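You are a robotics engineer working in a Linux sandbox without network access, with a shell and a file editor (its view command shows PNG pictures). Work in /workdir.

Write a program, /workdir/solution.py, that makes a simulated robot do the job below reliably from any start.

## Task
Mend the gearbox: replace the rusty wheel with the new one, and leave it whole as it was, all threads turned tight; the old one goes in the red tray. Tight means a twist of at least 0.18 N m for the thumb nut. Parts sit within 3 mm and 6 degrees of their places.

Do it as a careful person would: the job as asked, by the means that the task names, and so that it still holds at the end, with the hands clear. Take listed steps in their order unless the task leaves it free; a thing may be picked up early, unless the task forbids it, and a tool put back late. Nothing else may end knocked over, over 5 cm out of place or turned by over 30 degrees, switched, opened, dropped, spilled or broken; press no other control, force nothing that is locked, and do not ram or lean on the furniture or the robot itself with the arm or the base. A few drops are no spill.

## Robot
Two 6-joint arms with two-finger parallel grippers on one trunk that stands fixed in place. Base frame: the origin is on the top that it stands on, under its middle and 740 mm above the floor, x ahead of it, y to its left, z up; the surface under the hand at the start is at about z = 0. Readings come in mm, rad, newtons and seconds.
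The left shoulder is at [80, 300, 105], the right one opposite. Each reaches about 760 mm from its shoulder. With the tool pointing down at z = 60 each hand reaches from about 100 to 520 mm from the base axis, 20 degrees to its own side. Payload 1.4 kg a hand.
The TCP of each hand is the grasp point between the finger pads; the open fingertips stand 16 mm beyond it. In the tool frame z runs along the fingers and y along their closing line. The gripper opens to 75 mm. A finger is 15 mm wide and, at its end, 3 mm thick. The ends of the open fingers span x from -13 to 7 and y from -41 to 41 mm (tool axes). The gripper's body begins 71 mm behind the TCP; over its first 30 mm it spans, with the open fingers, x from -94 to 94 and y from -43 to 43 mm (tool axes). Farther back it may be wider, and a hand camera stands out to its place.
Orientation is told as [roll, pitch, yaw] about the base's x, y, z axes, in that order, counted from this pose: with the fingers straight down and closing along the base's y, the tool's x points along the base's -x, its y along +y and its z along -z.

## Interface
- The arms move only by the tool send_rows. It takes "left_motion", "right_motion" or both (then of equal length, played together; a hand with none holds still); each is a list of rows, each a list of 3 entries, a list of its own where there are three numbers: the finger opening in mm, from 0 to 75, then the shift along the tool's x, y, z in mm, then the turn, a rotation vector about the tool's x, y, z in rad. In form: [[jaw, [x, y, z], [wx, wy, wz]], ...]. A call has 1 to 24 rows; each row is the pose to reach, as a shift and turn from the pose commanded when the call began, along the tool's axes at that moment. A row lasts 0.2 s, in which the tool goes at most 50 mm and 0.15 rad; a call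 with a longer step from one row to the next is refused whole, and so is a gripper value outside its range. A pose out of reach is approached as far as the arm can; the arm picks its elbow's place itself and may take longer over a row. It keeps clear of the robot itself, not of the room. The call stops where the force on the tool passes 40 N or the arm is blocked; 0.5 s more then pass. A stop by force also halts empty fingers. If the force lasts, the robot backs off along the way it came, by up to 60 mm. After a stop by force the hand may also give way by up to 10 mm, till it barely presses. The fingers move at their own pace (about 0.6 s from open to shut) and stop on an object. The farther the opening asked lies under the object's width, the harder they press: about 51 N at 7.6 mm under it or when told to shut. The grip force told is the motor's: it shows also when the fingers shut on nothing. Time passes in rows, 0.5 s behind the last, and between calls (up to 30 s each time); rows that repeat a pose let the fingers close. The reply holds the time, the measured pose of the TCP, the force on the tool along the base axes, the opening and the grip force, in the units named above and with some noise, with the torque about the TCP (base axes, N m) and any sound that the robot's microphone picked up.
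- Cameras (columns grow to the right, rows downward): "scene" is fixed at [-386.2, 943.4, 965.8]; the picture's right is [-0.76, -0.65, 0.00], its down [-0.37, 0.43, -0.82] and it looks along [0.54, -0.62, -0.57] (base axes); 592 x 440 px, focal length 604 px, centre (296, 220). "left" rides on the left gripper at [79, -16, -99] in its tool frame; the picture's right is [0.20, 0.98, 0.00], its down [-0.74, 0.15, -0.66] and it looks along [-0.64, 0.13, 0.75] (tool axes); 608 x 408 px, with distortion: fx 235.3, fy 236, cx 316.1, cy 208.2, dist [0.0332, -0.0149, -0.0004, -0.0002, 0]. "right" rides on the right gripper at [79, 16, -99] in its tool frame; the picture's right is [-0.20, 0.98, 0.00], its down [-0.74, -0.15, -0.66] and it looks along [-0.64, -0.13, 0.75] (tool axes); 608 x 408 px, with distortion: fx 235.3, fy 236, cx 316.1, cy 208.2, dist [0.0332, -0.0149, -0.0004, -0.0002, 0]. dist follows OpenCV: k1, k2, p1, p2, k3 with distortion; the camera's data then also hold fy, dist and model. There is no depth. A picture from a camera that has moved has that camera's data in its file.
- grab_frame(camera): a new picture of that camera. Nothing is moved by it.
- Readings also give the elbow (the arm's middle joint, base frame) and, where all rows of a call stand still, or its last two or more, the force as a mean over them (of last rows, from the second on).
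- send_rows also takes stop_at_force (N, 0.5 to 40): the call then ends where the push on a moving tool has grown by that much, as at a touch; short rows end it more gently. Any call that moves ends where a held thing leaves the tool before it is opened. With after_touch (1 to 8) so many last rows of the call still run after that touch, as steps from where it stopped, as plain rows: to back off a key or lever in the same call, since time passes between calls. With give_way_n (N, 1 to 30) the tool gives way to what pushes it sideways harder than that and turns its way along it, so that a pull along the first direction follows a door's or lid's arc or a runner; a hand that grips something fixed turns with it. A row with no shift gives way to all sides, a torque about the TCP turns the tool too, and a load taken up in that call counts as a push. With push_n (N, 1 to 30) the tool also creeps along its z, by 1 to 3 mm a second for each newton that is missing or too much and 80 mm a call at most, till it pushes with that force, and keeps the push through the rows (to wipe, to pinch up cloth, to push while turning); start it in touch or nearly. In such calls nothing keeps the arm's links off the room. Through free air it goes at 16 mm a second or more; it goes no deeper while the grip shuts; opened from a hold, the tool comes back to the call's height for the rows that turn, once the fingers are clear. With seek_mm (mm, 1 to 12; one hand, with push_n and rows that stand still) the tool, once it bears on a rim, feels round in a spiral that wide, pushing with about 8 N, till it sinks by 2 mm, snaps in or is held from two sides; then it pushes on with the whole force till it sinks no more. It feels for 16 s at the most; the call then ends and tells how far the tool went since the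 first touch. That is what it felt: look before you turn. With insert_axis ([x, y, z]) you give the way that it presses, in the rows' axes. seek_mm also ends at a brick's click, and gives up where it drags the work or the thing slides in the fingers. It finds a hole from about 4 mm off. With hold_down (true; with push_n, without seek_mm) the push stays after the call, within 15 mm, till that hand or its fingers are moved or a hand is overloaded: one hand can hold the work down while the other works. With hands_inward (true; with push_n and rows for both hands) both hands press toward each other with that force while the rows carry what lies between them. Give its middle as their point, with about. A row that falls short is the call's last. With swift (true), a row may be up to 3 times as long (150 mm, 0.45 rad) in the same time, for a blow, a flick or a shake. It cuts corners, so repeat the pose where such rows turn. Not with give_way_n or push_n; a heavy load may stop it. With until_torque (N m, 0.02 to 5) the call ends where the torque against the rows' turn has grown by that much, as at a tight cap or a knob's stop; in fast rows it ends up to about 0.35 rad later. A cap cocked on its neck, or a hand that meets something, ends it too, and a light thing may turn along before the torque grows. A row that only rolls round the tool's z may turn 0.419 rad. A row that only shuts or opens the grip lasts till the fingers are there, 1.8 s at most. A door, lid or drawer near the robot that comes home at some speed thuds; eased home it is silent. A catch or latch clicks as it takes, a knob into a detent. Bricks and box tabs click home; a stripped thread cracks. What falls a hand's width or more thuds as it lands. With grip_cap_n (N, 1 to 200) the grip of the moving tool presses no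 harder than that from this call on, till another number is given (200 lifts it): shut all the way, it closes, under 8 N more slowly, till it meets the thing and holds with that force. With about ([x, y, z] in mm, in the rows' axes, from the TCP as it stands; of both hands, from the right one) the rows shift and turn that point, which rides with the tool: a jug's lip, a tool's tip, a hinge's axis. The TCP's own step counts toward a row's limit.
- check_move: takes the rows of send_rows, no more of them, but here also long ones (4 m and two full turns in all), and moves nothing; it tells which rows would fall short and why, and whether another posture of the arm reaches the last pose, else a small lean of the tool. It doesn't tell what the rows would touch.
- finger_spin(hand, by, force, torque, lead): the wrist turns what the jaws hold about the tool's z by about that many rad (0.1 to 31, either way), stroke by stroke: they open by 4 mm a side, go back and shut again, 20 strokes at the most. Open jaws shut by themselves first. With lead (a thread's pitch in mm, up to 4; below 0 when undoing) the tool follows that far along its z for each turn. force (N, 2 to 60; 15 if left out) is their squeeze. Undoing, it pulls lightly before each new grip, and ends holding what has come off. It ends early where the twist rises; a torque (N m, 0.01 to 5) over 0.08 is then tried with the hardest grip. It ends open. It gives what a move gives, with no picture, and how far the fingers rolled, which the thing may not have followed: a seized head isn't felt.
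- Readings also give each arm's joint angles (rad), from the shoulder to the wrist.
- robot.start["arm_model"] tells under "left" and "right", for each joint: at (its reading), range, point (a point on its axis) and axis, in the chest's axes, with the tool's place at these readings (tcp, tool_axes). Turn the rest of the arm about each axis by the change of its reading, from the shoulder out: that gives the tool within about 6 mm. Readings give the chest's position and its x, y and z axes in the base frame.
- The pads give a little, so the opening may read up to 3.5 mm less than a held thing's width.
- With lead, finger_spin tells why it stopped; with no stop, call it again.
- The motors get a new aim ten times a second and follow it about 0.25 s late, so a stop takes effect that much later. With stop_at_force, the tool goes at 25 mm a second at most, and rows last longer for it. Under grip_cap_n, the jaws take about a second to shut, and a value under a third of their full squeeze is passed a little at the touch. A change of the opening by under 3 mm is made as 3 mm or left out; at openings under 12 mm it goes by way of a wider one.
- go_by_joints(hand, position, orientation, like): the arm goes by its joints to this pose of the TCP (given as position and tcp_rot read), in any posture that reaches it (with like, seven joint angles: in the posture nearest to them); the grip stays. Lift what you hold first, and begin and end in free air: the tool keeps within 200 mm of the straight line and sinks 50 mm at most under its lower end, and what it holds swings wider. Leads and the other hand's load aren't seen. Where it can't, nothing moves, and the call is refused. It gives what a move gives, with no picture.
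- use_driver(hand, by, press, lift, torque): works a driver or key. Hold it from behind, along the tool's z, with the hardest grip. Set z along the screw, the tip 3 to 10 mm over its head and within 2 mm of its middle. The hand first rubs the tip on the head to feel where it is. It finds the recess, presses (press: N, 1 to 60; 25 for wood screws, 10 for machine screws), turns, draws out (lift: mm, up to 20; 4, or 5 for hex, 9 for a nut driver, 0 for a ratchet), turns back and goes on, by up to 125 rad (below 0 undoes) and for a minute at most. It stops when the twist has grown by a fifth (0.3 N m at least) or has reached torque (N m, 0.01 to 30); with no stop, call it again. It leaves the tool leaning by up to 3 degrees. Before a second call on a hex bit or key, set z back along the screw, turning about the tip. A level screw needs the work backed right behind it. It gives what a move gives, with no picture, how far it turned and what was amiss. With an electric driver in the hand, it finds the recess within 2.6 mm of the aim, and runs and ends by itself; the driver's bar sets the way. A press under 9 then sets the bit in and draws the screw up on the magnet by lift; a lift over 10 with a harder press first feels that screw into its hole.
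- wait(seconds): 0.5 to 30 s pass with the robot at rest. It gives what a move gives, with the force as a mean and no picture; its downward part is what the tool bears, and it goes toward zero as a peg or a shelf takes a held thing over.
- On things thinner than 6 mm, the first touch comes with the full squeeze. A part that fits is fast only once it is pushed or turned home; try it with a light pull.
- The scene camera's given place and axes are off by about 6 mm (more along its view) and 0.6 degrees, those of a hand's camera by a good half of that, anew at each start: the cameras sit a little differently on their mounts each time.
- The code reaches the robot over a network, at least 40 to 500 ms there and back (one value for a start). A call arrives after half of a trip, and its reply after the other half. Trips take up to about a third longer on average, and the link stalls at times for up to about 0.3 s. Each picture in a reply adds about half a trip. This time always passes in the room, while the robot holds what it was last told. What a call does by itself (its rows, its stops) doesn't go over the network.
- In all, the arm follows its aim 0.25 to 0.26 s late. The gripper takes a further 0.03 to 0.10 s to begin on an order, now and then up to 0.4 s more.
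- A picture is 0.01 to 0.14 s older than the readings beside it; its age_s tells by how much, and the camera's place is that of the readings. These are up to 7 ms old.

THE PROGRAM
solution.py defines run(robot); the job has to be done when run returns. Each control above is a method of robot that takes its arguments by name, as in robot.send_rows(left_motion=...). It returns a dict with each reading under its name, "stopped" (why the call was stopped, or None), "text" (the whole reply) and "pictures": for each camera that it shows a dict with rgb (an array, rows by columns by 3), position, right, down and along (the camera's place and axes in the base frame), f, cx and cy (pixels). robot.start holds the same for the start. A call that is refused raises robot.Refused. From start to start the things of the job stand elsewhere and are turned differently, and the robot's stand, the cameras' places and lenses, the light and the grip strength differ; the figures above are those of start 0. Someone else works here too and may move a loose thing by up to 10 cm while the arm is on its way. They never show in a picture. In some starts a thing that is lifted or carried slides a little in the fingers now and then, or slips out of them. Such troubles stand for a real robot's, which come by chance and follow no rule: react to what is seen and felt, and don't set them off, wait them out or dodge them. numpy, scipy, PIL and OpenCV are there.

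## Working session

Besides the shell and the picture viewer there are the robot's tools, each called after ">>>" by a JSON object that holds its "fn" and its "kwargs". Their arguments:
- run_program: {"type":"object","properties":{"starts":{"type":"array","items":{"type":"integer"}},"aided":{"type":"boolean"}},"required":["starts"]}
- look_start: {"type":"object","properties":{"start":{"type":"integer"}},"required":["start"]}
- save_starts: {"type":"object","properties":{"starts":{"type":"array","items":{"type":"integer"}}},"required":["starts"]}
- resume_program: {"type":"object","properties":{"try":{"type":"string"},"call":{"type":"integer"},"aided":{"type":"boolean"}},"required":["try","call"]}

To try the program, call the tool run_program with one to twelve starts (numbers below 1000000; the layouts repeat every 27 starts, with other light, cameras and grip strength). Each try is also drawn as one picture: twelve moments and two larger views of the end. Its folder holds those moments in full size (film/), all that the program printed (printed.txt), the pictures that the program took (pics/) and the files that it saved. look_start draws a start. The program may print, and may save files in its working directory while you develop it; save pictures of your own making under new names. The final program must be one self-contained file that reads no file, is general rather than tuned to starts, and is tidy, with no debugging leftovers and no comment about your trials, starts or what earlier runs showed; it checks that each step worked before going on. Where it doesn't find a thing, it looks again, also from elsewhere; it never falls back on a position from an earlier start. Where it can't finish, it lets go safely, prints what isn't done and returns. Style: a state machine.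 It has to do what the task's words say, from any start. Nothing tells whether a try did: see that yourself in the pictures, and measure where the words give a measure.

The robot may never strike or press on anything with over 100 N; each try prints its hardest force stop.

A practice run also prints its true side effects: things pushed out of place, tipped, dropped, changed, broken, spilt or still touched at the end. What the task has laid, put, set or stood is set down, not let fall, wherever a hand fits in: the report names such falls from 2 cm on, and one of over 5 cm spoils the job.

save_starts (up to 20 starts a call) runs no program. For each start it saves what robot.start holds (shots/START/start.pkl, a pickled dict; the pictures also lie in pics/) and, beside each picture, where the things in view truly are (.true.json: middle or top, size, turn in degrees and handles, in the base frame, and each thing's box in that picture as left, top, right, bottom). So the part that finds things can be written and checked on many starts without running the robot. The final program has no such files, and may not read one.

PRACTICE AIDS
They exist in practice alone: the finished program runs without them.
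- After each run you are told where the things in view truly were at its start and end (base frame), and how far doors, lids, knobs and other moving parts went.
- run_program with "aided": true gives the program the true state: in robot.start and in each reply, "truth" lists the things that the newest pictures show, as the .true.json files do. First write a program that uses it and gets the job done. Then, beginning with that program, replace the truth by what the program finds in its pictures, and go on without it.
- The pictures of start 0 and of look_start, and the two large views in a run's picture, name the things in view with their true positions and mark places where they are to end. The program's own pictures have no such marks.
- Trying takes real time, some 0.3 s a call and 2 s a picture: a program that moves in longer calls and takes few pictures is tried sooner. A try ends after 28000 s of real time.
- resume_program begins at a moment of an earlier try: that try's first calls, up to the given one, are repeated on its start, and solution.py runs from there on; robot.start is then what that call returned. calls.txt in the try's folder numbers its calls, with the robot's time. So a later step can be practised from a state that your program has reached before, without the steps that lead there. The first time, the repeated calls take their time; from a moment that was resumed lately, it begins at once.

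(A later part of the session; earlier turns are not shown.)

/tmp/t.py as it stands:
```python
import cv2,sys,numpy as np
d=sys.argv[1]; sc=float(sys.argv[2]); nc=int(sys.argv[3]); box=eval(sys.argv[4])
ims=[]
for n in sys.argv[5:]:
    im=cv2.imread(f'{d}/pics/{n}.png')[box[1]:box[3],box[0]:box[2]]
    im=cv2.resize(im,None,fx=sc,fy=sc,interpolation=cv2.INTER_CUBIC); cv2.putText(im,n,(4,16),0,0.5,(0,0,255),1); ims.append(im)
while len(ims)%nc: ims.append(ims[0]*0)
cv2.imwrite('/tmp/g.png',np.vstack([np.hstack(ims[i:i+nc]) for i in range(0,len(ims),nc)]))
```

View /tmp/g.png

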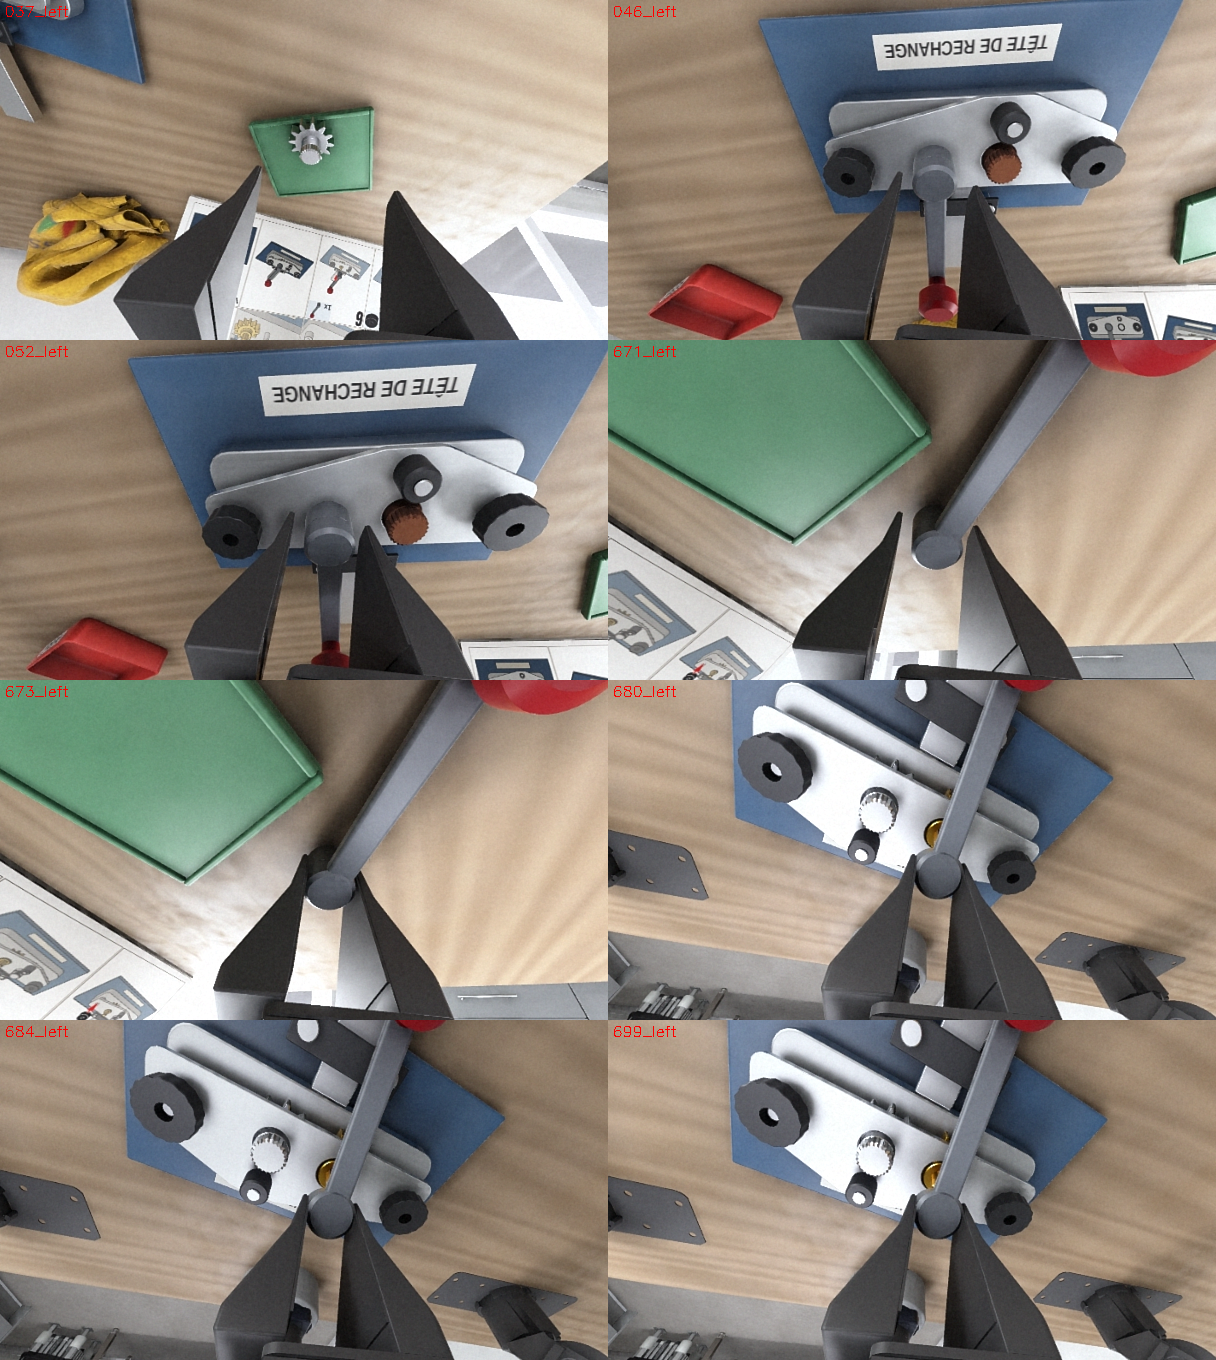

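```bash
cd /workdir && cat src/60_cell.py
```

```text
# ---------------------------------------------------------------- what the robot knows

ALL_ROUND = np.arange(0, 2 * np.pi - 0.01, np.pi / 12)


class Part:
    """A loose thing. It is mounted on the gearbox, held in a hand or lying about, and may be lost."""

    def __init__(self, name, shape, hues, period, seat=None, entry=0.0, pinches=(), width=0.0,
                 headings=ALL_ROUND, rest=np.eye(4)):
        self.name, self.shape, self.hues = name, shape, hues
        self.period = period                    # the least turn after which it looks the same
        self.seat, self.entry = seat, entry     # its place in the gearbox, and the height where it meets its pin
        self.pinches = np.array(pinches, float)  # points on the axes of its round pieces; the first is the one to hold
        self.width, self.headings = width, headings
        self.rest = rest                        # how it lies on a table
        self.mounted = seat                     # its pose in the gearbox's frame
        self.lying, self.lost = None, False     # its pose in the base frame; if lost, the last one known
        self.fallen = False                     # it may lie any way up, and on other things
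        self.hand = self.held = None

    @property
    def jaw(self):
        return self.width + (9 if self.fallen else 14)

    def place(self, mounted=None, lying=None, hand=None, held=None):
        if self.hand:
            self.hand.load = None
        self.mounted, self.lying, self.lost = mounted, lying, False
        self.hand, self.held = hand, held
        if hand:
            hand.load = self

    def lose(self, near=None):
        self.place(lying=near)
        self.lost = True

    def grip(self, heading, lean, piece=0):
        """A tool's pose in the part's frame."""
        return pointing(self.pinches[piece], heading, lean) @ flat(0, 0, -PAD)

    def stance(self, grip):
        """How it meets a table in this grip: as nearly at rest as it can with the hand clear of the table."""
        T, hand = self.rest, apply(grip, hand_points(self.jaw))
        while (down := (T @ grip)[:3, 2])[2] > -0.85 and apply(T, hand)[:, 2].min() < 0:
            T = turned(T, 0.03 * unit(np.cross(down, -UP)), T[:3, 3])
            T = raised(T, -apply(T, self.shape.skin)[:, 2].min())
        return T

    def askew(self, pose):
        """The angle by which a pose is tipped from lying at rest."""
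        return np.arccos(np.clip(pose[2, :3] @ self.rest[2, :3], -1, 1))

    def alike(self, pose):
        return [pose @ flat(0, 0, 0, yaw) for yaw in np.arange(0, 2 * np.pi - 0.01, self.period)]


class Table:
    """Where the table was bare when it was last seen."""
    STEP, CORNER, CELLS = 5.0, np.array([0.0, -600.0]), (101, 241)

    def __init__(self):
        self.points = lattice(*map(np.arange, self.CELLS), [0]).reshape(*self.CELLS, 3) * self.STEP + [*self.CORNER, 0]
        self.bare, self.ever = np.zeros((2, *self.CELLS), np.uint8)
        self.reserve([])

    def cells(self, points):
        return ((points[..., :2] - self.CORNER) / self.STEP).round().astype(np.int32).clip(0, np.array(self.CELLS) - 1)

    def reserve(self, outlines):
        """From now on these patches, and no others, are kept free."""
        self.open = np.ones(self.CELLS, np.uint8)
        for points in outlines:
            cv2.fillConvexPoly(self.open, cv2.convexHull(self.cells(points)[:, ::-1].astype(np.int32)), 0)
        self.measure()

    def measure(self):
        self.distance = self.STEP * cv2.distanceTransform(np.pad(self.bare * self.open, 1), cv2.DIST_L2, 5)[1:-1, 1:-1]

    def learn(self, picture, carried):
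        eye, uv = picture.camera[:3, 3], picture.project(self.points)
        wood = cv2.medianBlur(picture.hue("wood").astype(np.float32), 5)
        glare = (picture.hue("grey") > 0.3) & (picture.tint[2] > 0.2) & (wood < 0.5)
        unclear = np.maximum(picture.covered(carried), cv2.dilate(glare.astype(np.float32), np.ones((5, 5))))
        seen = picture.holds(uv) & (norm(self.points - eye) < 2.3 * eye[2]) & (picture.sample(uv, unclear) == 0)
        self.bare[seen] = picture.sample(uv, wood)[seen] > 0.5
        self.ever |= cv2.dilate(self.bare, np.ones((3, 3)))
        self.measure()

    def was_bare(self, points):
        return self.ever[tuple(self.cells(points).T)] > 0

    def room(self, points):
        """How far it is from each point to the nearest place that is not known to be bare."""
        cell = self.cells(points)
        return self.distance[cell[..., 0], cell[..., 1]]


def moved_rows(rows, T):
    return np.c_[apply(T, rows[:, :3]), rows[:, 3:6] @ T[:3, :3].T, rows[:, 6:]]


def best_fit(fits):
    return max(fits, key=lambda fit: fit[1])


class Cell:
    """The hands, the gearbox and the loose things, and how pictures bring them up to date."""

    def __init__(self, robot):
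        self.link, self.table = Link(robot), Table()
        self.hands = [Hand(self.link, side) for side in ("right", "left")]
        self.housing, self.pole, self.box = housing_shape(), pole_shape(), None
        # Kalman filter: the gearbox's x, y and yaw, then the joint offsets of both arms
        self.state, self.spread = np.zeros(15), np.eye(15) * 0.04 ** 2

        wheel, nut, grey = wheel_shape(), nut_shape(), ("grey",)
        along_arm = np.add.outer([-np.pi / 2, np.pi / 2], [0, -0.25, 0.25]).ravel()
        self.crank = Part("crank", crank_shape(), ("grey", "red"), 2 * np.pi, flat(SHAFT, 0, 49), 63.5,
                          [(0, 0, 12.5), (0, 97.2, 42.6)], 26, along_arm, frame(rodrigues([-0.187, 0, 0]), (0, 0, 2.4)))
        self.nuts = [Part("thumb nut", nut, ("dark",), TOOTH, flat(x, 0, 46.2), 58, [(0, 0, 11.5)], 29) for x in STUDS]
        self.cover = Part("cover", cover_shape(), grey, 2 * np.pi, flat(0, 0, 42), 60, [(*KNOB, 15.5)], 17.5)
        self.old, self.new = [Part(name, wheel, hues, TOOTH, flat(AXLE, 0, 28), 43, [(0, 0, 22.5), (0, 0, 27)], 21)
                              for name, hues in (("rusty wheel", ("rust",)), ("new wheel", grey))]
        self.brass = Part("brass wheel", brass_shape(), (), TOOTH, flat(SHAFT, 0, 28, TOOTH / 2))
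        self.tray = Part("red tray", tray_shape(), ("red",), np.pi)
        self.parts = [self.crank, *self.nuts, self.cover, self.old, self.new, self.brass, self.tray]
        self.new.lose()
        self.tray.lose()

    def pose_of(self, part):
        if part.hand:
            return part.hand.pose() @ part.held
        return part.lying if part.mounted is None else self.box @ part.mounted

    def carried(self):
        return [(hand.load.shape, self.pose_of(hand.load)) for hand in self.hands if hand.load]

    def things(self, but=None):
        """Shape and pose of all that is known to stand on the table."""
        if self.box is None:
            return []
        standing = [p for p in self.parts if p is not but and not p.hand and not p.lost]
        return [(self.housing, self.box), (self.pole, np.eye(4))] + [(p.shape, self.pose_of(p)) for p in standing]

    def clearance(self, points, but=None):
        least = 100.0
        for shape, pose in self.things(but):
            local = apply(inverse(pose), points)
            near = local[((local > shape.skin.min(0) - 40) & (local < shape.skin.max(0) + 40)).all(1)]
            if len(near):
                least = min(least, shape.distance(near).min())
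        return least

    def look(self, hand):
        picture = hand.look()
        hand.check_load()
        if hand.load:
            self.fit_held(hand.load, picture)
        if hand.calibrated:
            self.table.learn(picture, self.carried())
        return picture

    def fit_held(self, part, picture, doubt=0.5):
        """How the part sits in the fingers: about as before, unless the picture says that it has slid or tipped."""
        tool = part.hand.pose()

        def fit(slid, tipped):
            held = raised(part.held, slid)
            slack = [doubt, 0.5, 3 if slid or tipped else doubt, 0.005, 0.1 if tipped else 0.006, 0.04]
            T, share = align(picture, lambda T: moved_rows(picture.visible(part.shape, T @ held), held), tool, slack,
                             WIDE if tipped else FINE)
            return inverse(tool) @ T @ held, share - 0.03 * bool(slid) - 0.06 * tipped

        held, share = best_fit(fit(slid, tipped) for slid in (0, 3, 6, 9, 12) for tipped in (False, True))
        if share > 0.25:
            part.held = held
        return share

    # -------- the gearbox

    def box_rows(self, picture, box):
        pieces = [(self.housing, np.eye(4))] + [(p.shape, p.mounted) for p in self.parts if p.mounted is not None]
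        placed, carried = [(shape, box @ at) for shape, at in pieces], self.carried()
        return np.vstack([moved_rows(picture.visible(*placed[i], carried + placed[:i] + placed[i + 1:]), at)
                          for i, (_, at) in enumerate(pieces)])

    def find_box(self, picture):
        def fit(guess, stages):
            return align(picture, lambda box: self.box_rows(picture, box), guess, [15, 15, 15, 0.1, 0.1, 0.1], stages)

        best = (None, 0) if self.box is None else fit(self.box, WIDE[1:])
        if best[1] < 0.42:
            for guess in plate_guesses(picture, self.carried()):
                pose, share = fit(guess, WIDE)
                best = best_fit([best, (pose, share), *([fit(pose, WIDE)] if share > 0.2 else [])])
                if best[1] > 0.42:
                    break
        return best

    def sight_box(self, hand, picture=None):
        """Sets the hand's pose by the gearbox in a new picture, and returns that. None if it doesn't show."""
        picture = picture or self.look(hand)
        seen, share = self.find_box(picture)
        if share < 0.38 or not self.reckon(hand, inverse(seen) @ hand.pose()):
            return None
        hand.place_camera(picture)
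        return picture

    def reckon(self, hand, relative):
        """Brings in a sighting of the tool's pose in the gearbox's frame. False if it can't be true."""
        q, own = hand.read_joints(), 3 + 6 * self.hands.index(hand) + np.arange(6)

        def update(state, spread):
            now = state
            for _ in range(3):
                tool, J = hand.chain.solve(q + now[own])
                box = flat(now[0], now[1], 0, now[2])
                H = np.zeros((6, 15))
                H[:, own], H[0, 0], H[1, 1], H[:, 2] = J, -1, -1, -np.r_[np.cross(UP, tool[:3, 3] - box[:3, 3]), UP]
                miss = gap(tool, box @ relative) + H @ (now - state)
                S = H @ spread @ H.T + np.diag([1.0] * 3 + [0.006 ** 2] * 3) + J @ J.T * 0.004 ** 2
                gain = np.linalg.solve(S, H @ spread).T
                now = state + gain @ miss
            return now, spread - gain @ H @ spread, miss @ np.linalg.solve(S, miss)

        state, spread, surprise = update(self.state, self.spread + np.diag([0.05, 0.05, 1e-6] + [1e-7] * 12))
        if self.box is None or surprise > 25:
            box = hand.chain.pose(q + self.state[own]) @ inverse(relative)
            spread = self.spread.copy()
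            spread[:3], spread[:, :3] = 0, 0
            state, spread, surprise = update(np.r_[box[:2, 3], yaw_of(box), self.state[3:]],
                                             spread + np.diag([1e4, 1e4, 1] + [0] * 12))
            if surprise > 60:
                return False
        self.state, self.spread, self.box = state, spread, flat(state[0], state[1], 0, state[2])
        hand.offsets, hand.calibrated = state[own], True
        for _ in range(2):
            tool, J = hand.chain.solve(q + hand.offsets)
            hand.offsets = hand.offsets + np.linalg.solve(J, gap(tool, self.box @ relative))
        return True

    def fit_mounted(self, part, picture, guesses, slack):
        """The pose in the gearbox's frame that fits best, from any of the guesses, and the share of edges found."""
        others = self.things(part) + self.carried()
        pose, share = best_fit(align(picture, lambda T: picture.visible(part.shape, T, others), self.box @ guess, slack)
                               for guess in guesses)
        return inverse(self.box) @ pose, share

    # -------- loose things

    def spot(self, part, picture):
        """Looks for a lying part in a picture, first where it was. How well it shows, or 0."""
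        others = self.things(part) + self.carried()
        finder = Finder(picture, part.shape, part.hues, [thing for thing in others if thing[0] is not self.tray.shape])
        phases = [flat(0, 0, 0, k * TOOTH / 3) for k in ((0, 1, -1) if part in (self.old, self.new) else (0,))]

        def fit(guess):
            pose, share = best_fit(align(picture, lambda T: picture.visible(part.shape, T, others), guess @ phase,
                                         [8, 8, 4, 0.015, 0.015, 0.15], WIDE) for phase in phases)
            colour = finder.score(pose)
            return pose, (share + colour / 4) * (colour > 0.35 and -12 < pose[2, 3] < 25)

        pose, merit = (None, 0) if part.lost else fit(part.lying)
        if merit < 0.72:
            yaws = np.arange(0, part.period, 0.26) if part.period > 1 else [0]
            stances = [flat(0, 0, 0, yaw) @ part.rest for yaw in yaws]
            fits = [fit(guess) for guess in finder.guesses(self.table.points, stances)]
            pose, merit = best_fit([(pose, merit + 0.07), *fits])
        if merit < 0.5:
            return 0.0
        part.place(lying=pose)
        return merit

    def look_about(self, hand):
        """A picture, whose place is set by the gearbox if that shows."""
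        picture = self.look(hand)
        return self.sight_box(hand, picture) or picture

    def follow(self, part, hand):
        """Looks whether a lying part is where it was, and brings its pose up to date."""
        if not part.fallen:
            return self.spot(part, self.look(hand))
        picture, others = self.look_about(hand), self.things(part)
        part.lying, share = best_fit(align(picture, lambda T: picture.visible(part.shape, T, others), part.lying,
                                           [1.5] * 3 + [0.03] * 3, stages) for stages in (FINE, WIDE))
        return share > 0.2
```

```bash
cd /workdir && cat src/40_vision.py; python3 /tmp/t.py runs/027_start109 1.0 2 "(0,0,608,340)" 673_left 677_left 680_left 722_left 725_left 952_left 958_left 960_left
```

```text
# ---------------------------------------------------------------- pictures

HUES = {   # ranges of warmth, greenness and brightness
    "wood": ((0.14, 0.6), (-0.025, 0.11), (-9, 9)),
    "grey": ((-0.25, 0.14), (-0.07, 0.07), (-9, 9)),
    "dark": ((-0.25, 0.14), (-0.07, 0.07), (-9, 0.05)),
    "rust": ((0.45, 1.1), (-0.16, -0.015), (-9, 9)),
    "red": ((0.45, 9), (-9, -0.16), (-9, 9)),
}


class Picture:
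    """A picture, its lens, and the pose of its camera."""

    def __init__(self, data):
        rgb = np.asarray(data["rgb"])
        self.height, self.width = rgb.shape[:2]
        self.focal = np.array([data["f"], data.get("fy", data["f"])], float)
        self.centre = np.array([data["cx"], data["cy"]]) - 0.5
        self.lens = np.array(data.get("dist", np.zeros(5)), float)
        self.image = cv2.GaussianBlur(rgb.astype(np.float32), (0, 0), 0.6)
        axes = np.array([data["right"], data["down"], data["along"]], float).T
        self.camera = frame(proper(axes), data["position"])
        self.free_rows = self.height
        self.own = []

    @cached_property
    def tint(self):
        """Warmth and greenness against the grey of the gripper, and brightness against the whole picture."""
        light = np.log(cv2.GaussianBlur(self.image, (0, 0), 0.8) + 6)
        red, green, blue = light.transpose(2, 0, 1)
        warm, lush, bright = red - blue, green - (red + blue) / 2, light.mean(-1)
        gripper = np.s_[330:, 200:420]
        return (warm - np.median(warm[gripper]), lush - np.median(lush[gripper]),
                bright - np.median(bright[:self.free_rows]))

    def hue(self, *names):
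        """For each pixel, from 0 to 1, how well it has one of these colours."""
        def within(limits):
            return np.prod([np.clip(0.5 + np.minimum(value - low, high - value) / soft, 0, 1)
                            for value, (low, high), soft in zip(self.tint, limits, (0.08, 0.03, 0.3))], 0)
        return np.max([within(HUES[name]) for name in names], 0)

    def covered(self, things, above=0):
        """The pixels that the hand or one of these (shape, pose) pairs may cover, with its pieces above a height."""
        mask = np.zeros((self.height, self.width), np.uint8)
        mask[self.free_rows:] = 1
        for shape, pose in [*self.own, *things]:
            for rings in shape.hulls:
                local = apply(inverse(self.camera) @ pose, np.vstack(rings))
                if local[:, 2].min() > 10 and apply(pose, rings[1])[:, 2].max() > above:
                    cv2.fillConvexPoly(mask, cv2.convexHull(self.pixels(local).clip(-3000, 3000).astype(np.int32)), 1)
        return cv2.dilate(mask, np.ones((7, 7), np.uint8)).astype(np.float32)

    def pixels(self, points):
        """Pixels of points given in the camera's frame."""
        x = points[..., :2] / np.maximum(points[..., 2:], 1.0)
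        r = np.minimum((x * x).sum(-1, keepdims=True), 3.0)
        k1, k2, p1, p2 = self.lens[:4]
        bent = x * (1 + k1 * r + k2 * r * r) + 2 * x[..., :1] * x[..., 1:] * [p1, p2] + (r + 2 * x * x) * [p2, p1]
        return bent * self.focal + self.centre

    def project(self, points):
        return self.pixels(apply(inverse(self.camera), points))

    def holds(self, uv, margin=3):
        return ((uv > margin).all(-1) & (uv[..., 0] < self.width - 1 - margin)
                & (uv[..., 1] < self.free_rows - 1 - margin))

    def sample(self, uv, image=None):
        uv = uv.astype(np.float32)
        return cv2.remap(self.image if image is None else image, uv[..., 0], uv[..., 1],
                         cv2.INTER_LINEAR, borderMode=cv2.BORDER_REPLICATE)

    def outline(self, points, tangents):
        """Pixels of edge points in the camera's frame, and the edges' normals in the picture."""
        uv = self.pixels(points)
        t = unit(self.pixels(points + 0.1 * tangents) - uv)
        return uv, np.stack([t[..., 1], -t[..., 0]], -1)

    def edges(self, uv, normal, reach, keep=3):
        """Offsets along the normals and strengths of the best few edges near each pixel."""
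        steps = np.arange(-reach - 1, reach + 1.01, 0.5)
        line = uv[:, None] + steps[:, None] * normal[:, None]
        along = (normal[:, ::-1] * [-1, 1])[:, None]
        profile = sum(self.sample(line + k * along) for k in (-1, 0, 1)) / 3
        slope = np.sqrt(((profile[:, 2:] - profile[:, :-2]) ** 2).mean(-1)) * self.holds(line[:, 1:-1], 0)
        a, b, c = slope[:, :-2], slope[:, 1:-1], slope[:, 2:]
        peak = np.where((b > a) & (b >= c), b, 0)
        place = steps[2:-2] + np.clip(0.25 * (c - a) / np.maximum(2 * b - a - c, 1e-6), -0.5, 0.5)
        best = np.argsort(-peak, 1)[:, :keep]
        return np.take_along_axis(place, best, 1), np.take_along_axis(peak, best, 1)

    def sees(self, points, others=()):
        """Which points of the base frame are in the picture and behind none of the (shape, pose) pairs."""
        local = apply(inverse(self.camera), points)
        seen = self.holds(self.pixels(local)) & (local[:, 2] > 20)
        for shape, pose in [*self.own, *others]:
            back = inverse(pose)
            seen[seen] = ~shape.hides(apply(back, points[seen]), apply(back, self.camera[:3, 3]), 0.3)
        return seen

    def visible(self, shape, pose, others=()):
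        """The rows of a shape's table that show in the picture."""
        eye = apply(inverse(pose), self.camera[:3, 3])
        rows = shape.table[shape.facing(eye)]
        rows = rows[self.sees(apply(pose, rows[:, :3]), others)]
        return rows[~shape.hides(rows[:, :3], eye, -0.3)]


FINE = ((4, 2.0), (3, 1.1), (2, 0.7))
WIDE = ((9, 4.5), (6, 3.0)) + FINE


def nearest_edges(places, strengths, guess, width):
    weight = strengths / (strengths + 6) * (strengths > 2) * np.exp(-0.5 * ((places - guess[:, None]) / width) ** 2)
    best = weight.argmax(1)[:, None]
    return np.take_along_axis(places, best, 1)[:, 0], np.take_along_axis(weight, best, 1)[:, 0]


def align(picture, rows_at, pose, slack, stages=FINE, prior=None):
    """Moves a pose till the edges that rows_at(pose) lists lie on the picture's edges.

    slack says how far the pose may stray from the prior (shift and turn in the prior's own axes).
    Returns the pose and the share of the edges that were found.
    """
    prior = pose if prior is None else prior
    stiff = np.diag(1 / np.array(slack, float) ** 2)
    to_camera, share = inverse(picture.camera), 0.0
    axes = to_camera[:3, :3] @ prior[:3, :3]
    for reach, width in stages:
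        rows = rows_at(pose)
        if len(rows) < 12:
            return pose, 0.0
        seen = to_camera @ pose
        uv, normal = picture.outline(apply(seen, rows[:, :3]), rows[:, 3:6] @ seen[:3, :3].T)
        places, strengths = picture.edges(uv, normal, reach)
        for _ in range(5):
            seen = to_camera @ pose
            points = apply(seen, rows[:, :3])
            now = picture.pixels(points)
            off = ((now - uv) * normal).sum(1)
            place, weight = nearest_edges(places, strengths, off, width)
            weight = weight * rows[:, 13]
            pull = np.stack([((picture.pixels(points + 0.01 * e) - now) * normal).sum(1) * 100 for e in np.eye(3)], 1)
            J = np.c_[pull @ axes, np.cross(points - seen[:3, 3], pull) @ axes]
            strayed = (gap(prior, pose).reshape(2, 3) @ prior[:3, :3]).ravel()
            step = np.linalg.solve(J.T @ (J * weight[:, None]) + stiff,
                                   J.T @ (weight * (place - off)) - stiff @ strayed)
            pose = nudged(pose, (step.reshape(2, 3) @ prior[:3, :3].T).ravel())
        share = weight.sum() / rows[:, 13].sum()
    return pose, share


def scatter(score, pose, spread, seed, count=1200, rounds=7):
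    """Cross-entropy search about a pose for the best score(rotations, places)."""
    random, spread = np.random.default_rng(seed), np.array(spread, float)
    mean, cov = np.zeros(6), np.diag(spread ** 2)
    for _ in range(rounds):
        X = random.multivariate_normal(mean, cov, count)
        value = score(pose[:3, :3] @ Rotation.from_rotvec(X[:, 3:]).as_matrix(), apply(pose, X[:, :3]))
        best = X[np.argsort(0.002 * ((X / spread) ** 2).sum(1) - value)[:count // 25]]
        mean, cov = best.mean(0), 0.85 * np.cov(best.T) + 0.15 * cov
    return pose @ frame(rodrigues(mean[3:]), mean[:3])


def plate_probes():
    """Points of the gearbox's frame, and weights: above zero where its blue plate shows, below zero round that."""
    x, y = (lattice(np.arange(-11, 12), np.arange(-8, 9)) * 12.0 @ rot_z(0.03)[:2, :2]).T
    block, label = (abs(x) < 90) & (abs(y) < 34), (abs(x) < 55) & (abs(y + 56) < 9)
    blue = (abs(x) < 120) & (abs(y) < 75) & ~block & ~label & ~((abs(x) < 34) & (y > 0))
    return np.c_[x, y, np.where(block, 27, 10)], np.where(blue, 1 / blue.sum(), -1 / (~blue).sum())


def plate_guesses(picture, carried):
    """Rough poses of the gearbox, from the blue of its plate."""
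    blue = np.where(picture.covered(carried), 0.35, np.clip((-0.12 - picture.tint[0]) / 0.2, 0, 1))
    blue, (probes, weights) = cv2.GaussianBlur(blue.astype(np.float32), (0, 0), 2.5), plate_probes()

    def score(R, p):
        uv = picture.project(np.einsum("...ij,pj->...pi", R, probes) + p[:, None])
        return np.where(picture.holds(uv), picture.sample(uv, blue), 0.35) @ weights

    spots, yaws = lattice(np.arange(120, 460, 20), np.arange(-320, 280, 20), [0]), np.arange(36) * np.pi / 18
    scores = np.array([score(rot_z(yaw), spots) for yaw in yaws])
    for seed in range(6):
        k, spot = np.unravel_index(scores.argmax(), scores.shape)
        scores[np.ix_(abs(wrap(yaws - yaws[k])) < 0.3, norm(spots - spots[spot]) < 30)] = -1
        yield scatter(score, flat(*spots[spot], yaws[k]), [16, 16, 12, 0.07, 0.07, 0.1], seed, 900, 9)


class Finder:
    """Looks in a picture for a shape of some colours, past the things that are known to be there."""

    def __init__(self, picture, shape, hues, known):
        self.picture, self.shape = picture, shape
        self.unseen = picture.covered(known)
        self.hue = cv2.GaussianBlur(picture.hue(*hues), (0, 0), 1.2)

    def scorer(self, near):
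        """Tells for poses near this one by how much more the colours fill the outline than what is round it."""
        inside, around = self.shape.probes
        eye = apply(inverse(near), self.picture.camera[:3, 3])
        around = around[~self.shape.hides(around + 2 * (around - eye), eye, 3)][:50]

        def score(R, p):
            shares = []
            for probes, blank in ((inside, 0.6), (around, 0.25)):
                uv = self.picture.project(np.einsum("...ij,pj->...pi", R, probes) + p[:, None])
                seen = self.picture.holds(uv) * (1 - self.picture.sample(uv, self.unseen))
                shares.append((seen * self.picture.sample(uv, self.hue) + (1 - seen) * blank).mean(1))
            return shares[0] - 0.8 * shares[1]
        return score

    def score(self, pose):
        return self.scorer(pose)(pose[:3, :3], pose[None, :3, 3])[0]

    def guesses(self, spots, stances, count=7):
        """The likeliest poses, of those with one of the stances at one of a grid of spots."""
        uv = self.picture.project(spots + 6 * UP)
        spots = spots[self.picture.holds(uv) & (self.picture.sample(uv, self.hue - self.unseen) > 0.4)]
        scores = np.zeros((len(stances), len(spots)))
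        _, patch = np.unique((spots / 90).round(), axis=0, return_inverse=True)
        for members in (patch.ravel() == k for k in np.unique(patch)):
            for i, T in enumerate(stances):
                score = self.scorer(shifted(T, spots[members].mean(0)))
                scores[i, members] = score(T[:3, :3], spots[members] + T[:3, 3])
        for _ in range(count):
            if scores.max(initial=0) < 0.25:
                return
            stance, spot = np.unravel_index(scores.argmax(), scores.shape)
            similar = [norm(gap(T, stances[stance])[3:]) < 0.6 for T in stances]
            scores[np.ix_(similar, norm(spots - spots[spot]) < 18)] = 0
            pose = shifted(stances[stance], spots[spot])
            pose = scatter(self.scorer(pose), pose, [4, 4, 0.3, 0.004, 0.004, 0.12], 0, 300, 4)
            if self.picture.holds(self.picture.project(apply(pose, self.shape.skin))).mean() > 0.85:
                yield pose
```

View /tmp/g.png

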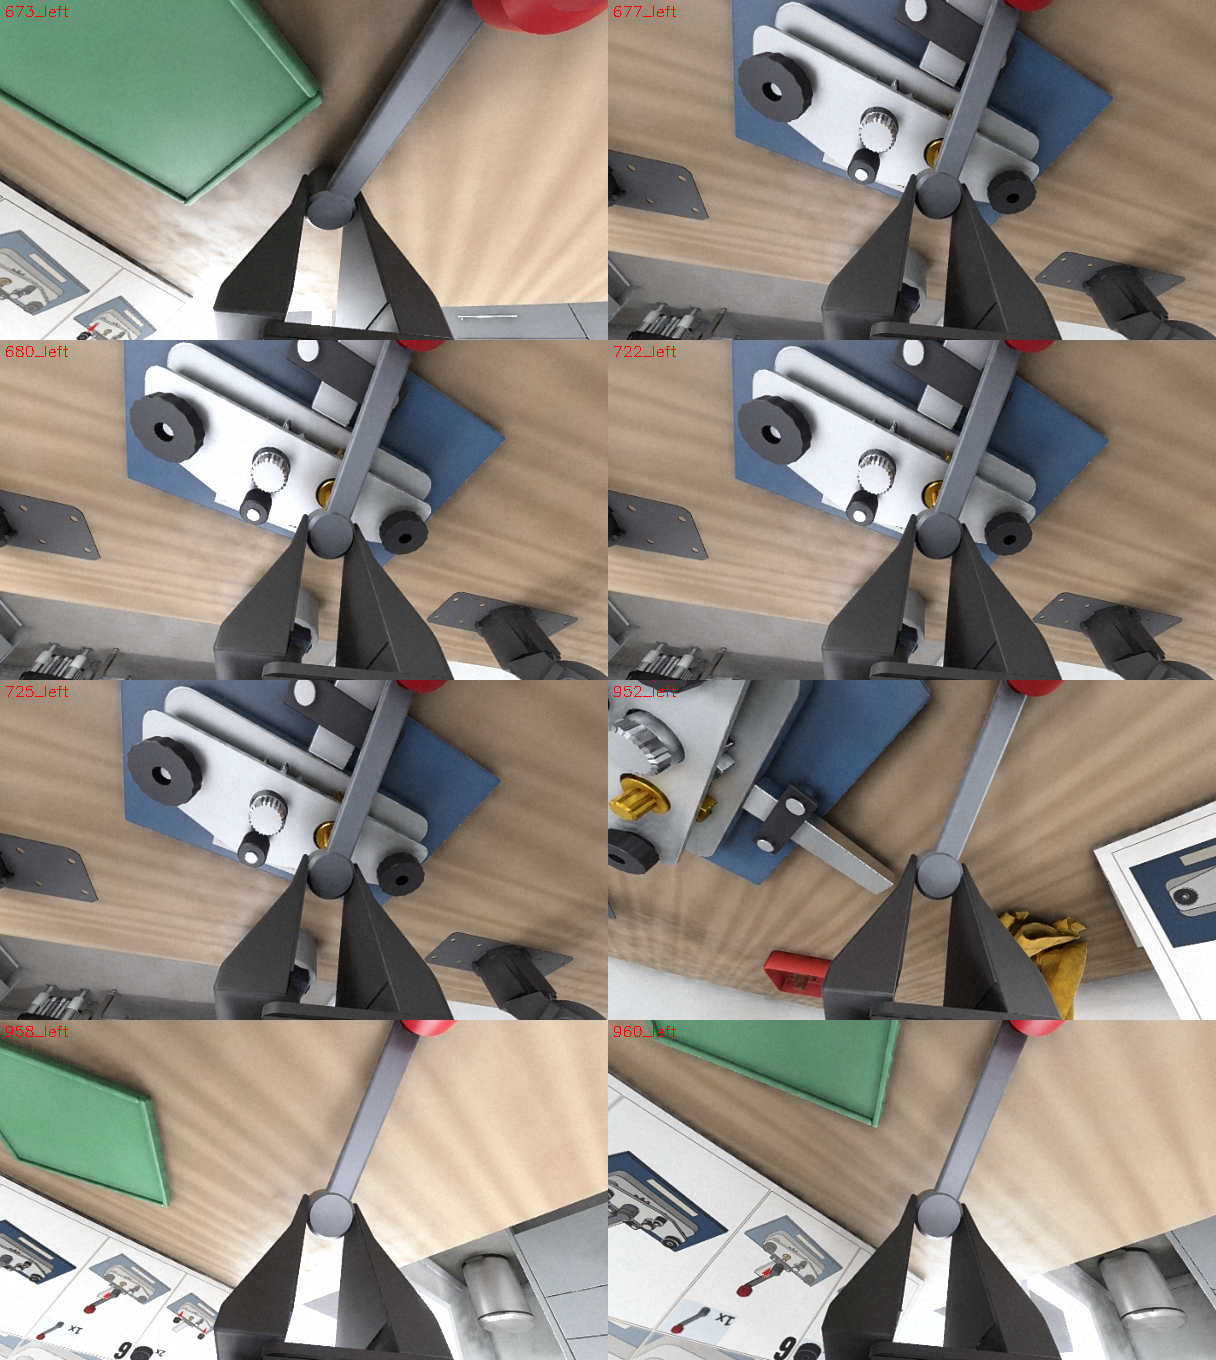

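```bash
cd /workdir && cat src/50_arm.py
```

```text
# ---------------------------------------------------------------- arms

class Trouble(Exception):
    """A step did not work."""


FAULTS = (Trouble, ArithmeticError, LookupError, ValueError, cv2.error)   # a fit to a bad picture may fail, too


# The hand camera in the left tool's frame, and the outline that the left hand's fingers show it
# (side, then corners with the fingers shut). The right hand is their mirror image.
CAMERA = frame(proper(np.array([[0.2030, -0.7385, -0.6430], [0.9792, 0.1532, 0.1332], [0.0, -0.6567, 0.7541]])),
               (79.0, -16.35, -99.1))
FINGER_OUTLINE = (
    (-1, [(5.87, -24.71, -53.04), (6.09, -16.62, -34.23), (6.01, -7.04, -11.36), (5.74, -4.63, 2.72),
          (5.81, -2.18, 16.06), (3.74, -0.09, 18.61), (-5.07, 0.41, 16.49), (-18.12, 0.43, 1.17),
          (-54.31, -2.08, -39.07)]),
    (1, [(-42.81, 2.23, -25.54), (-18.03, 0.63, 1.99), (-5.31, 0.6, 15.91), (5.09, 0.58, 15.82),
         (6.01, 2.99, 15.7), (5.66, 5.62, 2.95), (6.0, 7.8, -11.27), (5.74, 23.5, -48.02), (4.42, 24.84, -59.47)]))
# Sections of a finger: z, the x of its far side, its thickness.
FINGER_SECTIONS = ((-70, -75, 25), (-52, -62, 25), (-31, -46, 16), (-11, -31, 8), (3, -18, 5.5), (16, -6, 3.2))
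FINGER_NEAR, OPEN = 6.2, 75.0
PAD = 8.0           # the middle of the pads lies this far beyond the TCP
GRIPPER_ROW = 292   # the gripper's body fills a hand's picture from here down


@lru_cache(None)
def finger_shape(opening):
    s, half = Shape(), opening / 2
    for side in (-1, 1):
        s.loft([(rect(far - 1, FINGER_NEAR + 0.7, *sorted([side * half, side * (half + thick + 1)])), z + 0.7)
                for z, far, thick in FINGER_SECTIONS], [0] * len(FINGER_SECTIONS), 0)
    return s


def hand_points(opening):
    return np.vstack([finger_shape(round(opening)).skin, np.c_[circle(100), np.full(24, -71)]])


class Chain:
    """An arm's kinematics."""

    def __init__(self, model, chest):
        self.used = [i for i, axis in enumerate(model["axis"]) if np.any(axis)]
        self.axes = unit(np.array(model["axis"], float)[self.used])
        self.points = np.array(model["point"], float)[self.used] + chest
        self.at, self.range = np.array(model["at"])[self.used], np.array(model["range"])[self.used]
        self.tool = frame(proper(np.array(model["tool_axes"]).T), np.array(model["tcp"]) + chest)
        self.foot = self.points[0, :2]

    def solve(self, q):
        """The tool's pose and its Jacobian."""
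        R, p, axes, points = np.eye(3), np.zeros(3), [], []
        for axis, point, angle in zip(self.axes, self.points, q - self.at):
            axes.append(R @ axis)
            points.append(R @ point + p)
            R = R @ rodrigues(axis * angle)
            p = points[-1] - R @ point
        T = frame(R, p) @ self.tool
        return T, np.vstack([np.cross(axes, T[:3, 3] - np.array(points)).T, np.array(axes).T])

    def pose(self, q):
        return self.solve(q)[0]

    def bearing(self, point):
        return np.arctan2(*(point[:2] - self.foot)[::-1])

    def joints(self, goal):
        """Joint angles for a pose, within their ranges or not; None if there are none."""
        q = np.array([self.bearing(goal[:3, 3]) * self.axes[0, 2], 0.3, 1.7, 1.1, 1.57, 0.0])
        T, J = self.solve(q)
        q[5] = gap(T, goal)[3:] @ J[3:, 5]
        scale = np.array([1, 1, 1, 200, 200, 200.0])
        for _ in range(30):
            T, J = self.solve(q)
            error, J = gap(T, goal) * scale, J * scale[:, None]
            if norm(error) < 0.01:
                return q
            step = np.linalg.solve(J.T @ J + 10 * np.eye(6), J.T @ error)
            q = q + step * min(1, 0.4 / abs(step).max())
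        return None

    def room(self, q):
        """How far the joints are from the nearest end of their ranges, or from a stretched elbow."""
        return min((q - self.range[:, 0]).min(), (self.range[:, 1] - q).min(), q[2] - 0.3)


class Hand:
    """One arm. Poses in and out are true ones; the motors' angles differ from them by offsets."""

    def __init__(self, link, side):
        self.link, self.side = link, side
        start = link.robot.start
        self.chain = Chain(link.models[side], np.array(start["chest position"]))
        self.mirror = np.diag([1.0, 1.0 if side == "left" else -1.0, 1.0])
        self.camera = frame(self.mirror) @ CAMERA @ np.diag([self.mirror[1, 1], 1, 1, 1])
        self.offsets, self.calibrated, self.load = np.zeros(6), False, None
        self.aim, self.adrift, self.stopped, self.shunned = self.read_pose(), True, False, []
        self.jaw = min(self.opening, OPEN)

    def reading(self, name):
        return self.link.last[f"{self.side}_{name}"]

    @property
    def opening(self):
        return self.reading("opening")

    def read_pose(self):
        return frame(Rotation.from_euler("xyz", self.reading("tcp_rot")).as_matrix() @ DOWN, self.reading("position"))

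    def read_joints(self):
        q = np.array(self.reading("joint angles"))[self.chain.used]
        T, J = self.chain.solve(q)
        return q + 0.7 * np.linalg.solve(J, gap(T, self.read_pose()))

    def pose(self):
        return self.chain.pose(self.read_joints() + self.offsets)

    def motors(self, pose):
        q = self.chain.joints(pose)
        return None if q is None else q - self.offsets

    def room(self, pose):
        q = self.motors(pose)
        return -1.0 if q is None else self.chain.room(q)

    def radius(self, pose):
        return norm(pose[:2, 3] - self.chain.foot)

    def roll(self, pose):
        return wrap(heading_of(pose) - self.chain.bearing(pose[:3, 3]))

    def reaches(self, pose):
        """Is the pose within the joints' ranges, off the robot itself, and none that the arm has failed to get to?"""
        q = self.motors(pose)
        shunned = any(norm(gap(pose, T) * [1, 1, 0.3, 99, 99, 99]) < 25 for T in self.shunned)
        if q is None or self.chain.room(q) < 0.05 or shunned:
            return False
        T = self.chain.pose(q)
        lean = T[:2, 2] @ unit(T[:2, 3] - self.chain.foot)
        nearest = 174 + 105 * lean - 25 * abs(np.sin(self.roll(T))) - 0.5 * np.clip(T[2, 3] - 60, 0, 40)
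        across = T[1, 3] * self.mirror[1, 1] < -150 or norm(T[:2, 3] - self.chain.foot * [1, -1]) < 230
        return nearest < self.radius(T) < 620 and norm(T[:2, 3]) > 125 and not across

    def strain(self, pose):
        """How awkward a pose is for this arm."""
        radius = self.radius(pose)
        return 0.2 * self.roll(pose) ** 2 + 3 * tilt_of(pose) + max(0, radius - 330, 220 - radius) / 100

    def leaned(self, pose):
        """The pose, with the fingers leant outward as far as it takes to reach it."""
        outward = unit(pose[:2, 3] - self.chain.foot)
        for angle in np.arange(0, 0.8, 0.05):
            tried = turned(pose, angle * np.array([outward[1], -outward[0], 0]), pose[:3, 3])
            if self.room(tried) > 0.02:
                return tried
        raise Trouble(f"the {self.side} hand can't reach")

    def way(self, start, goal):
        """Poses from one to another, round the trunk and the arm's foot and within the turn of its wrist."""
        ends = np.array([[*T[:3, 3], self.roll(T), *rotvec(rot_z(-heading_of(T)) @ T[:3, :3] @ DOWN)]
                         for T in (start, goal)])
        span, poses = ends[1] - ends[0], []
        for row in np.linspace(*ends, 2 + int(max(norm(span[:2]) / 25, abs(span[3]) / 0.2))):
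            for centre, wide in ((np.zeros(2), 190), (self.chain.foot, 210)):
                out = row[:2] - centre
                row[:2] = centre + unit(out) * max(norm(out), min(wide, *norm(ends[:, :2] - centre)))
            poses.append(frame(rot_z(self.chain.bearing(row) + row[3]) @ rodrigues(row[4:]) @ DOWN, row[:3]))
        return poses

    def play(self, aims, jaw=None, **options):
        """Sends the motors through these poses. Returns False if the arm stopped short."""
        jaws = np.broadcast_to(self.jaw if jaw is None else jaw, len(aims)).astype(float)
        for i in range(0, len(aims), 24):
            steps = [inverse(self.aim) @ aim for aim in aims[i:i + 24]]
            rows = [[float(j), s[:3, 3].tolist(), rotvec(s[:3, :3]).tolist()] for j, s in zip(jaws[i:], steps)]
            self.jaw = rows[-1][0]
            reply = self.link.call("send_rows", **{f"{self.side}_motion": rows}, **options)
            last = aims[i:i + 24][-1]
            self.aim = frame(proper(last[:3, :3]), last[:3, 3])
            self.stopped = bool(reply["stopped"]) or "out of reach" in reply["text"]
            if self.stopped:
                self.aim, self.adrift = self.read_pose(), True
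            self.check_load()
            if self.stopped:
                return False
        return True

    def anchor(self):
        """Rows count from the motors' aim, which a stop leaves only roughly known. This sets it outright."""
        if self.adrift:
            angles = Rotation.from_matrix(self.aim[:3, :3] @ DOWN).as_euler("xyz")
            with suppress(Trouble):
                self.link.call("go_by_joints", hand=self.side, position=self.aim[:3, 3].tolist(),
                               orientation=angles.tolist(), like=self.reading("joint angles"))
                self.adrift = False

    def check_load(self):
        part = self.load
        if part and self.opening < part.width - 5:
            part.lose(self.pose() @ part.held)
            part.fallen = True
            raise Trouble(f"the {part.name} has slipped out")

    def glide(self, *aims, pace=30.0, rest=1, **options):
        """In straight lines through these poses of the motors."""
        rows = []
        for start, aim in zip([self.aim, *aims], aims):
            way = gap(start, aim)
            n = int(np.ceil(max(norm(way[:3]) / pace, norm(way[3:]) / 0.14, 1e-3)))
            rows += [nudged(start, way * i / n) for i in range(1, n + 1)]
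        return self.play(rows + rows[-1:] * rest, **options)

    def aim_for(self, pose):
        q = self.motors(pose)
        if q is None:
            raise Trouble(f"the {self.side} hand can't reach")
        return self.chain.pose(np.clip(q, self.chain.range[:, 0] + 0.012, self.chain.range[:, 1] - 0.012))

    def move(self, pose, **options):
        return self.glide(self.aim_for(pose), **options)

    def shift(self, step, **options):
        """Moves by a shift from where the motors aim, and so keeps what friction and load take off."""
        now = self.pose()
        return self.glide(nudged(self.aim, gap(self.aim_for(now), self.aim_for(shifted(now, step)))), **options)

    def settle(self, pose, within=0.6, depth=1.0, angle=0.016, tries=8):
        """Works against the joints' friction till the hand is at the pose."""
        goal, boost, before = self.aim_for(pose), 1.0, None
        for _ in range(tries):
            error = gap(self.chain.pose(self.read_joints()), goal)
            if norm(error[:2]) < within and abs(error[2]) < depth and norm(error[3:]) < angle:
                return True
            stuck = before is not None and norm(error[:3] - before) < 0.35 * norm(before)
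            boost, before = min(boost * 1.5, 2.0) if stuck else 0.85, error[:3]
            step = np.r_[error[:3] * min(boost, max(1.0, 1.6 / norm(error[:3]))), 0.7 * error[3:]]
            if norm(gap(goal, nudged(self.aim, step))[:3]) > 15 or not self.glide(nudged(self.aim, step), rest=0):
                break
        return False

    def lead(self):
        """How far the motors aim above the hand, which tells how hard it pulls or pushes."""
        return self.aim[2, 3] - self.read_pose()[2, 3]

    def wiggle(self, radius, twist):
        """Circles out and in again, with a twist to and fro."""
        t = np.linspace(0, 1, 25)[1:]
        size, phase = np.minimum(1, np.minimum(2.5 * t, 4 * (1 - t))), 2 * np.pi * 3.7 * t
        steps = np.c_[radius * np.cos(phase), radius * np.sin(phase), np.zeros((24, 3)), twist * np.sin(0.62 * phase)]
        return self.play([nudged(self.aim, step) for step in steps * size[:, None]])

    def roll_span(self, point):
        """The least and the greatest heading of the upright tool at a point."""
        ends = []
        for step in (-0.1, 0.1):
            heading = self.chain.bearing(point)
            while self.room(pointing(point, heading + step)) > 0.06 and abs(heading - self.chain.bearing(point)) < 2.8:
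                heading += step
            ends.append(heading)
        return ends

    def twirl(self, point, start, end, rise=0.0, **options):
        """Rolls the upright tool about the vertical through a point, from one heading to another."""
        shares = np.linspace(0, 1, 2 + int(abs(end - start) / 0.135))
        poses = [pointing(point + UP * rise * t, start + (end - start) * t) for t in shares]
        return self.glide(*map(self.aim_for, poses), rest=0, **options)

    def grip(self, jaw, **options):
        return self.play([self.aim] * 2, jaw, **options)

    def look(self):
        picture = Picture(self.link.call("grab_frame", camera=self.side)["pictures"][self.side])
        picture.free_rows = GRIPPER_ROW
        self.place_camera(picture)
        return picture

    def place_camera(self, picture):
        tool = self.pose()
        picture.camera, picture.own = tool @ self.camera, [(finger_shape(round(self.opening)), tool)]

    def find_camera(self):
        """Finds how the camera sits on the hand, from the outline of the open fingers."""
        picture, outline = self.look(), Shape()
        for side, corners in FINGER_OUTLINE:
            V = (np.array(corners) + [0, side * self.opening / 2, 0]) @ self.mirror
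            for a, b in zip(V, V[1:]):
                outline.edge(a, b, UP, UP, 1.0, max(1.0, norm(b - a) / 10))
        picture.camera, rows = self.camera, outline.table
        points = apply(inverse(self.camera), rows[:, :3])
        _, outward = picture.outline(points, rows[:, 3:6] @ self.camera[:3, :3] * self.mirror[1, 1])
        grid = lattice(*[np.arange(-15, 15.1, 1.5)] * 3)
        uv, light = picture.pixels(points + (grid @ self.camera[:3, :3])[:, None]), picture.image.max(-1) + 10
        contrast = np.log(picture.sample(uv + 2 * outward, light) / picture.sample(uv - 2 * outward, light))
        moved = frame(p=grid[np.clip(contrast, -0.5, 0.5).mean(1).argmax()])
        moved, share = align(picture, lambda _: rows, moved, [4, 4, 4, 0.006, 0.005, 0.005])
        if share > 0.5:
            self.camera = inverse(moved) @ self.camera
        return share > 0.5


class Link:
    """The robot and its newest readings."""

    def __init__(self, robot):
        self.robot, self.last, self.models = robot, dict(robot.start), robot.start["arm_model"]

    def call(self, name, **arguments):
        try:
            reply = getattr(self.robot, name)(**arguments)
        except self.robot.Refused as refusal:
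            raise Trouble(f"{name} was refused: {refusal}") from refusal
        self.last.update(reply)
        return reply

    def heard(self, sound):
        return sound in self.last["text"].partition("heard:")[2]
```

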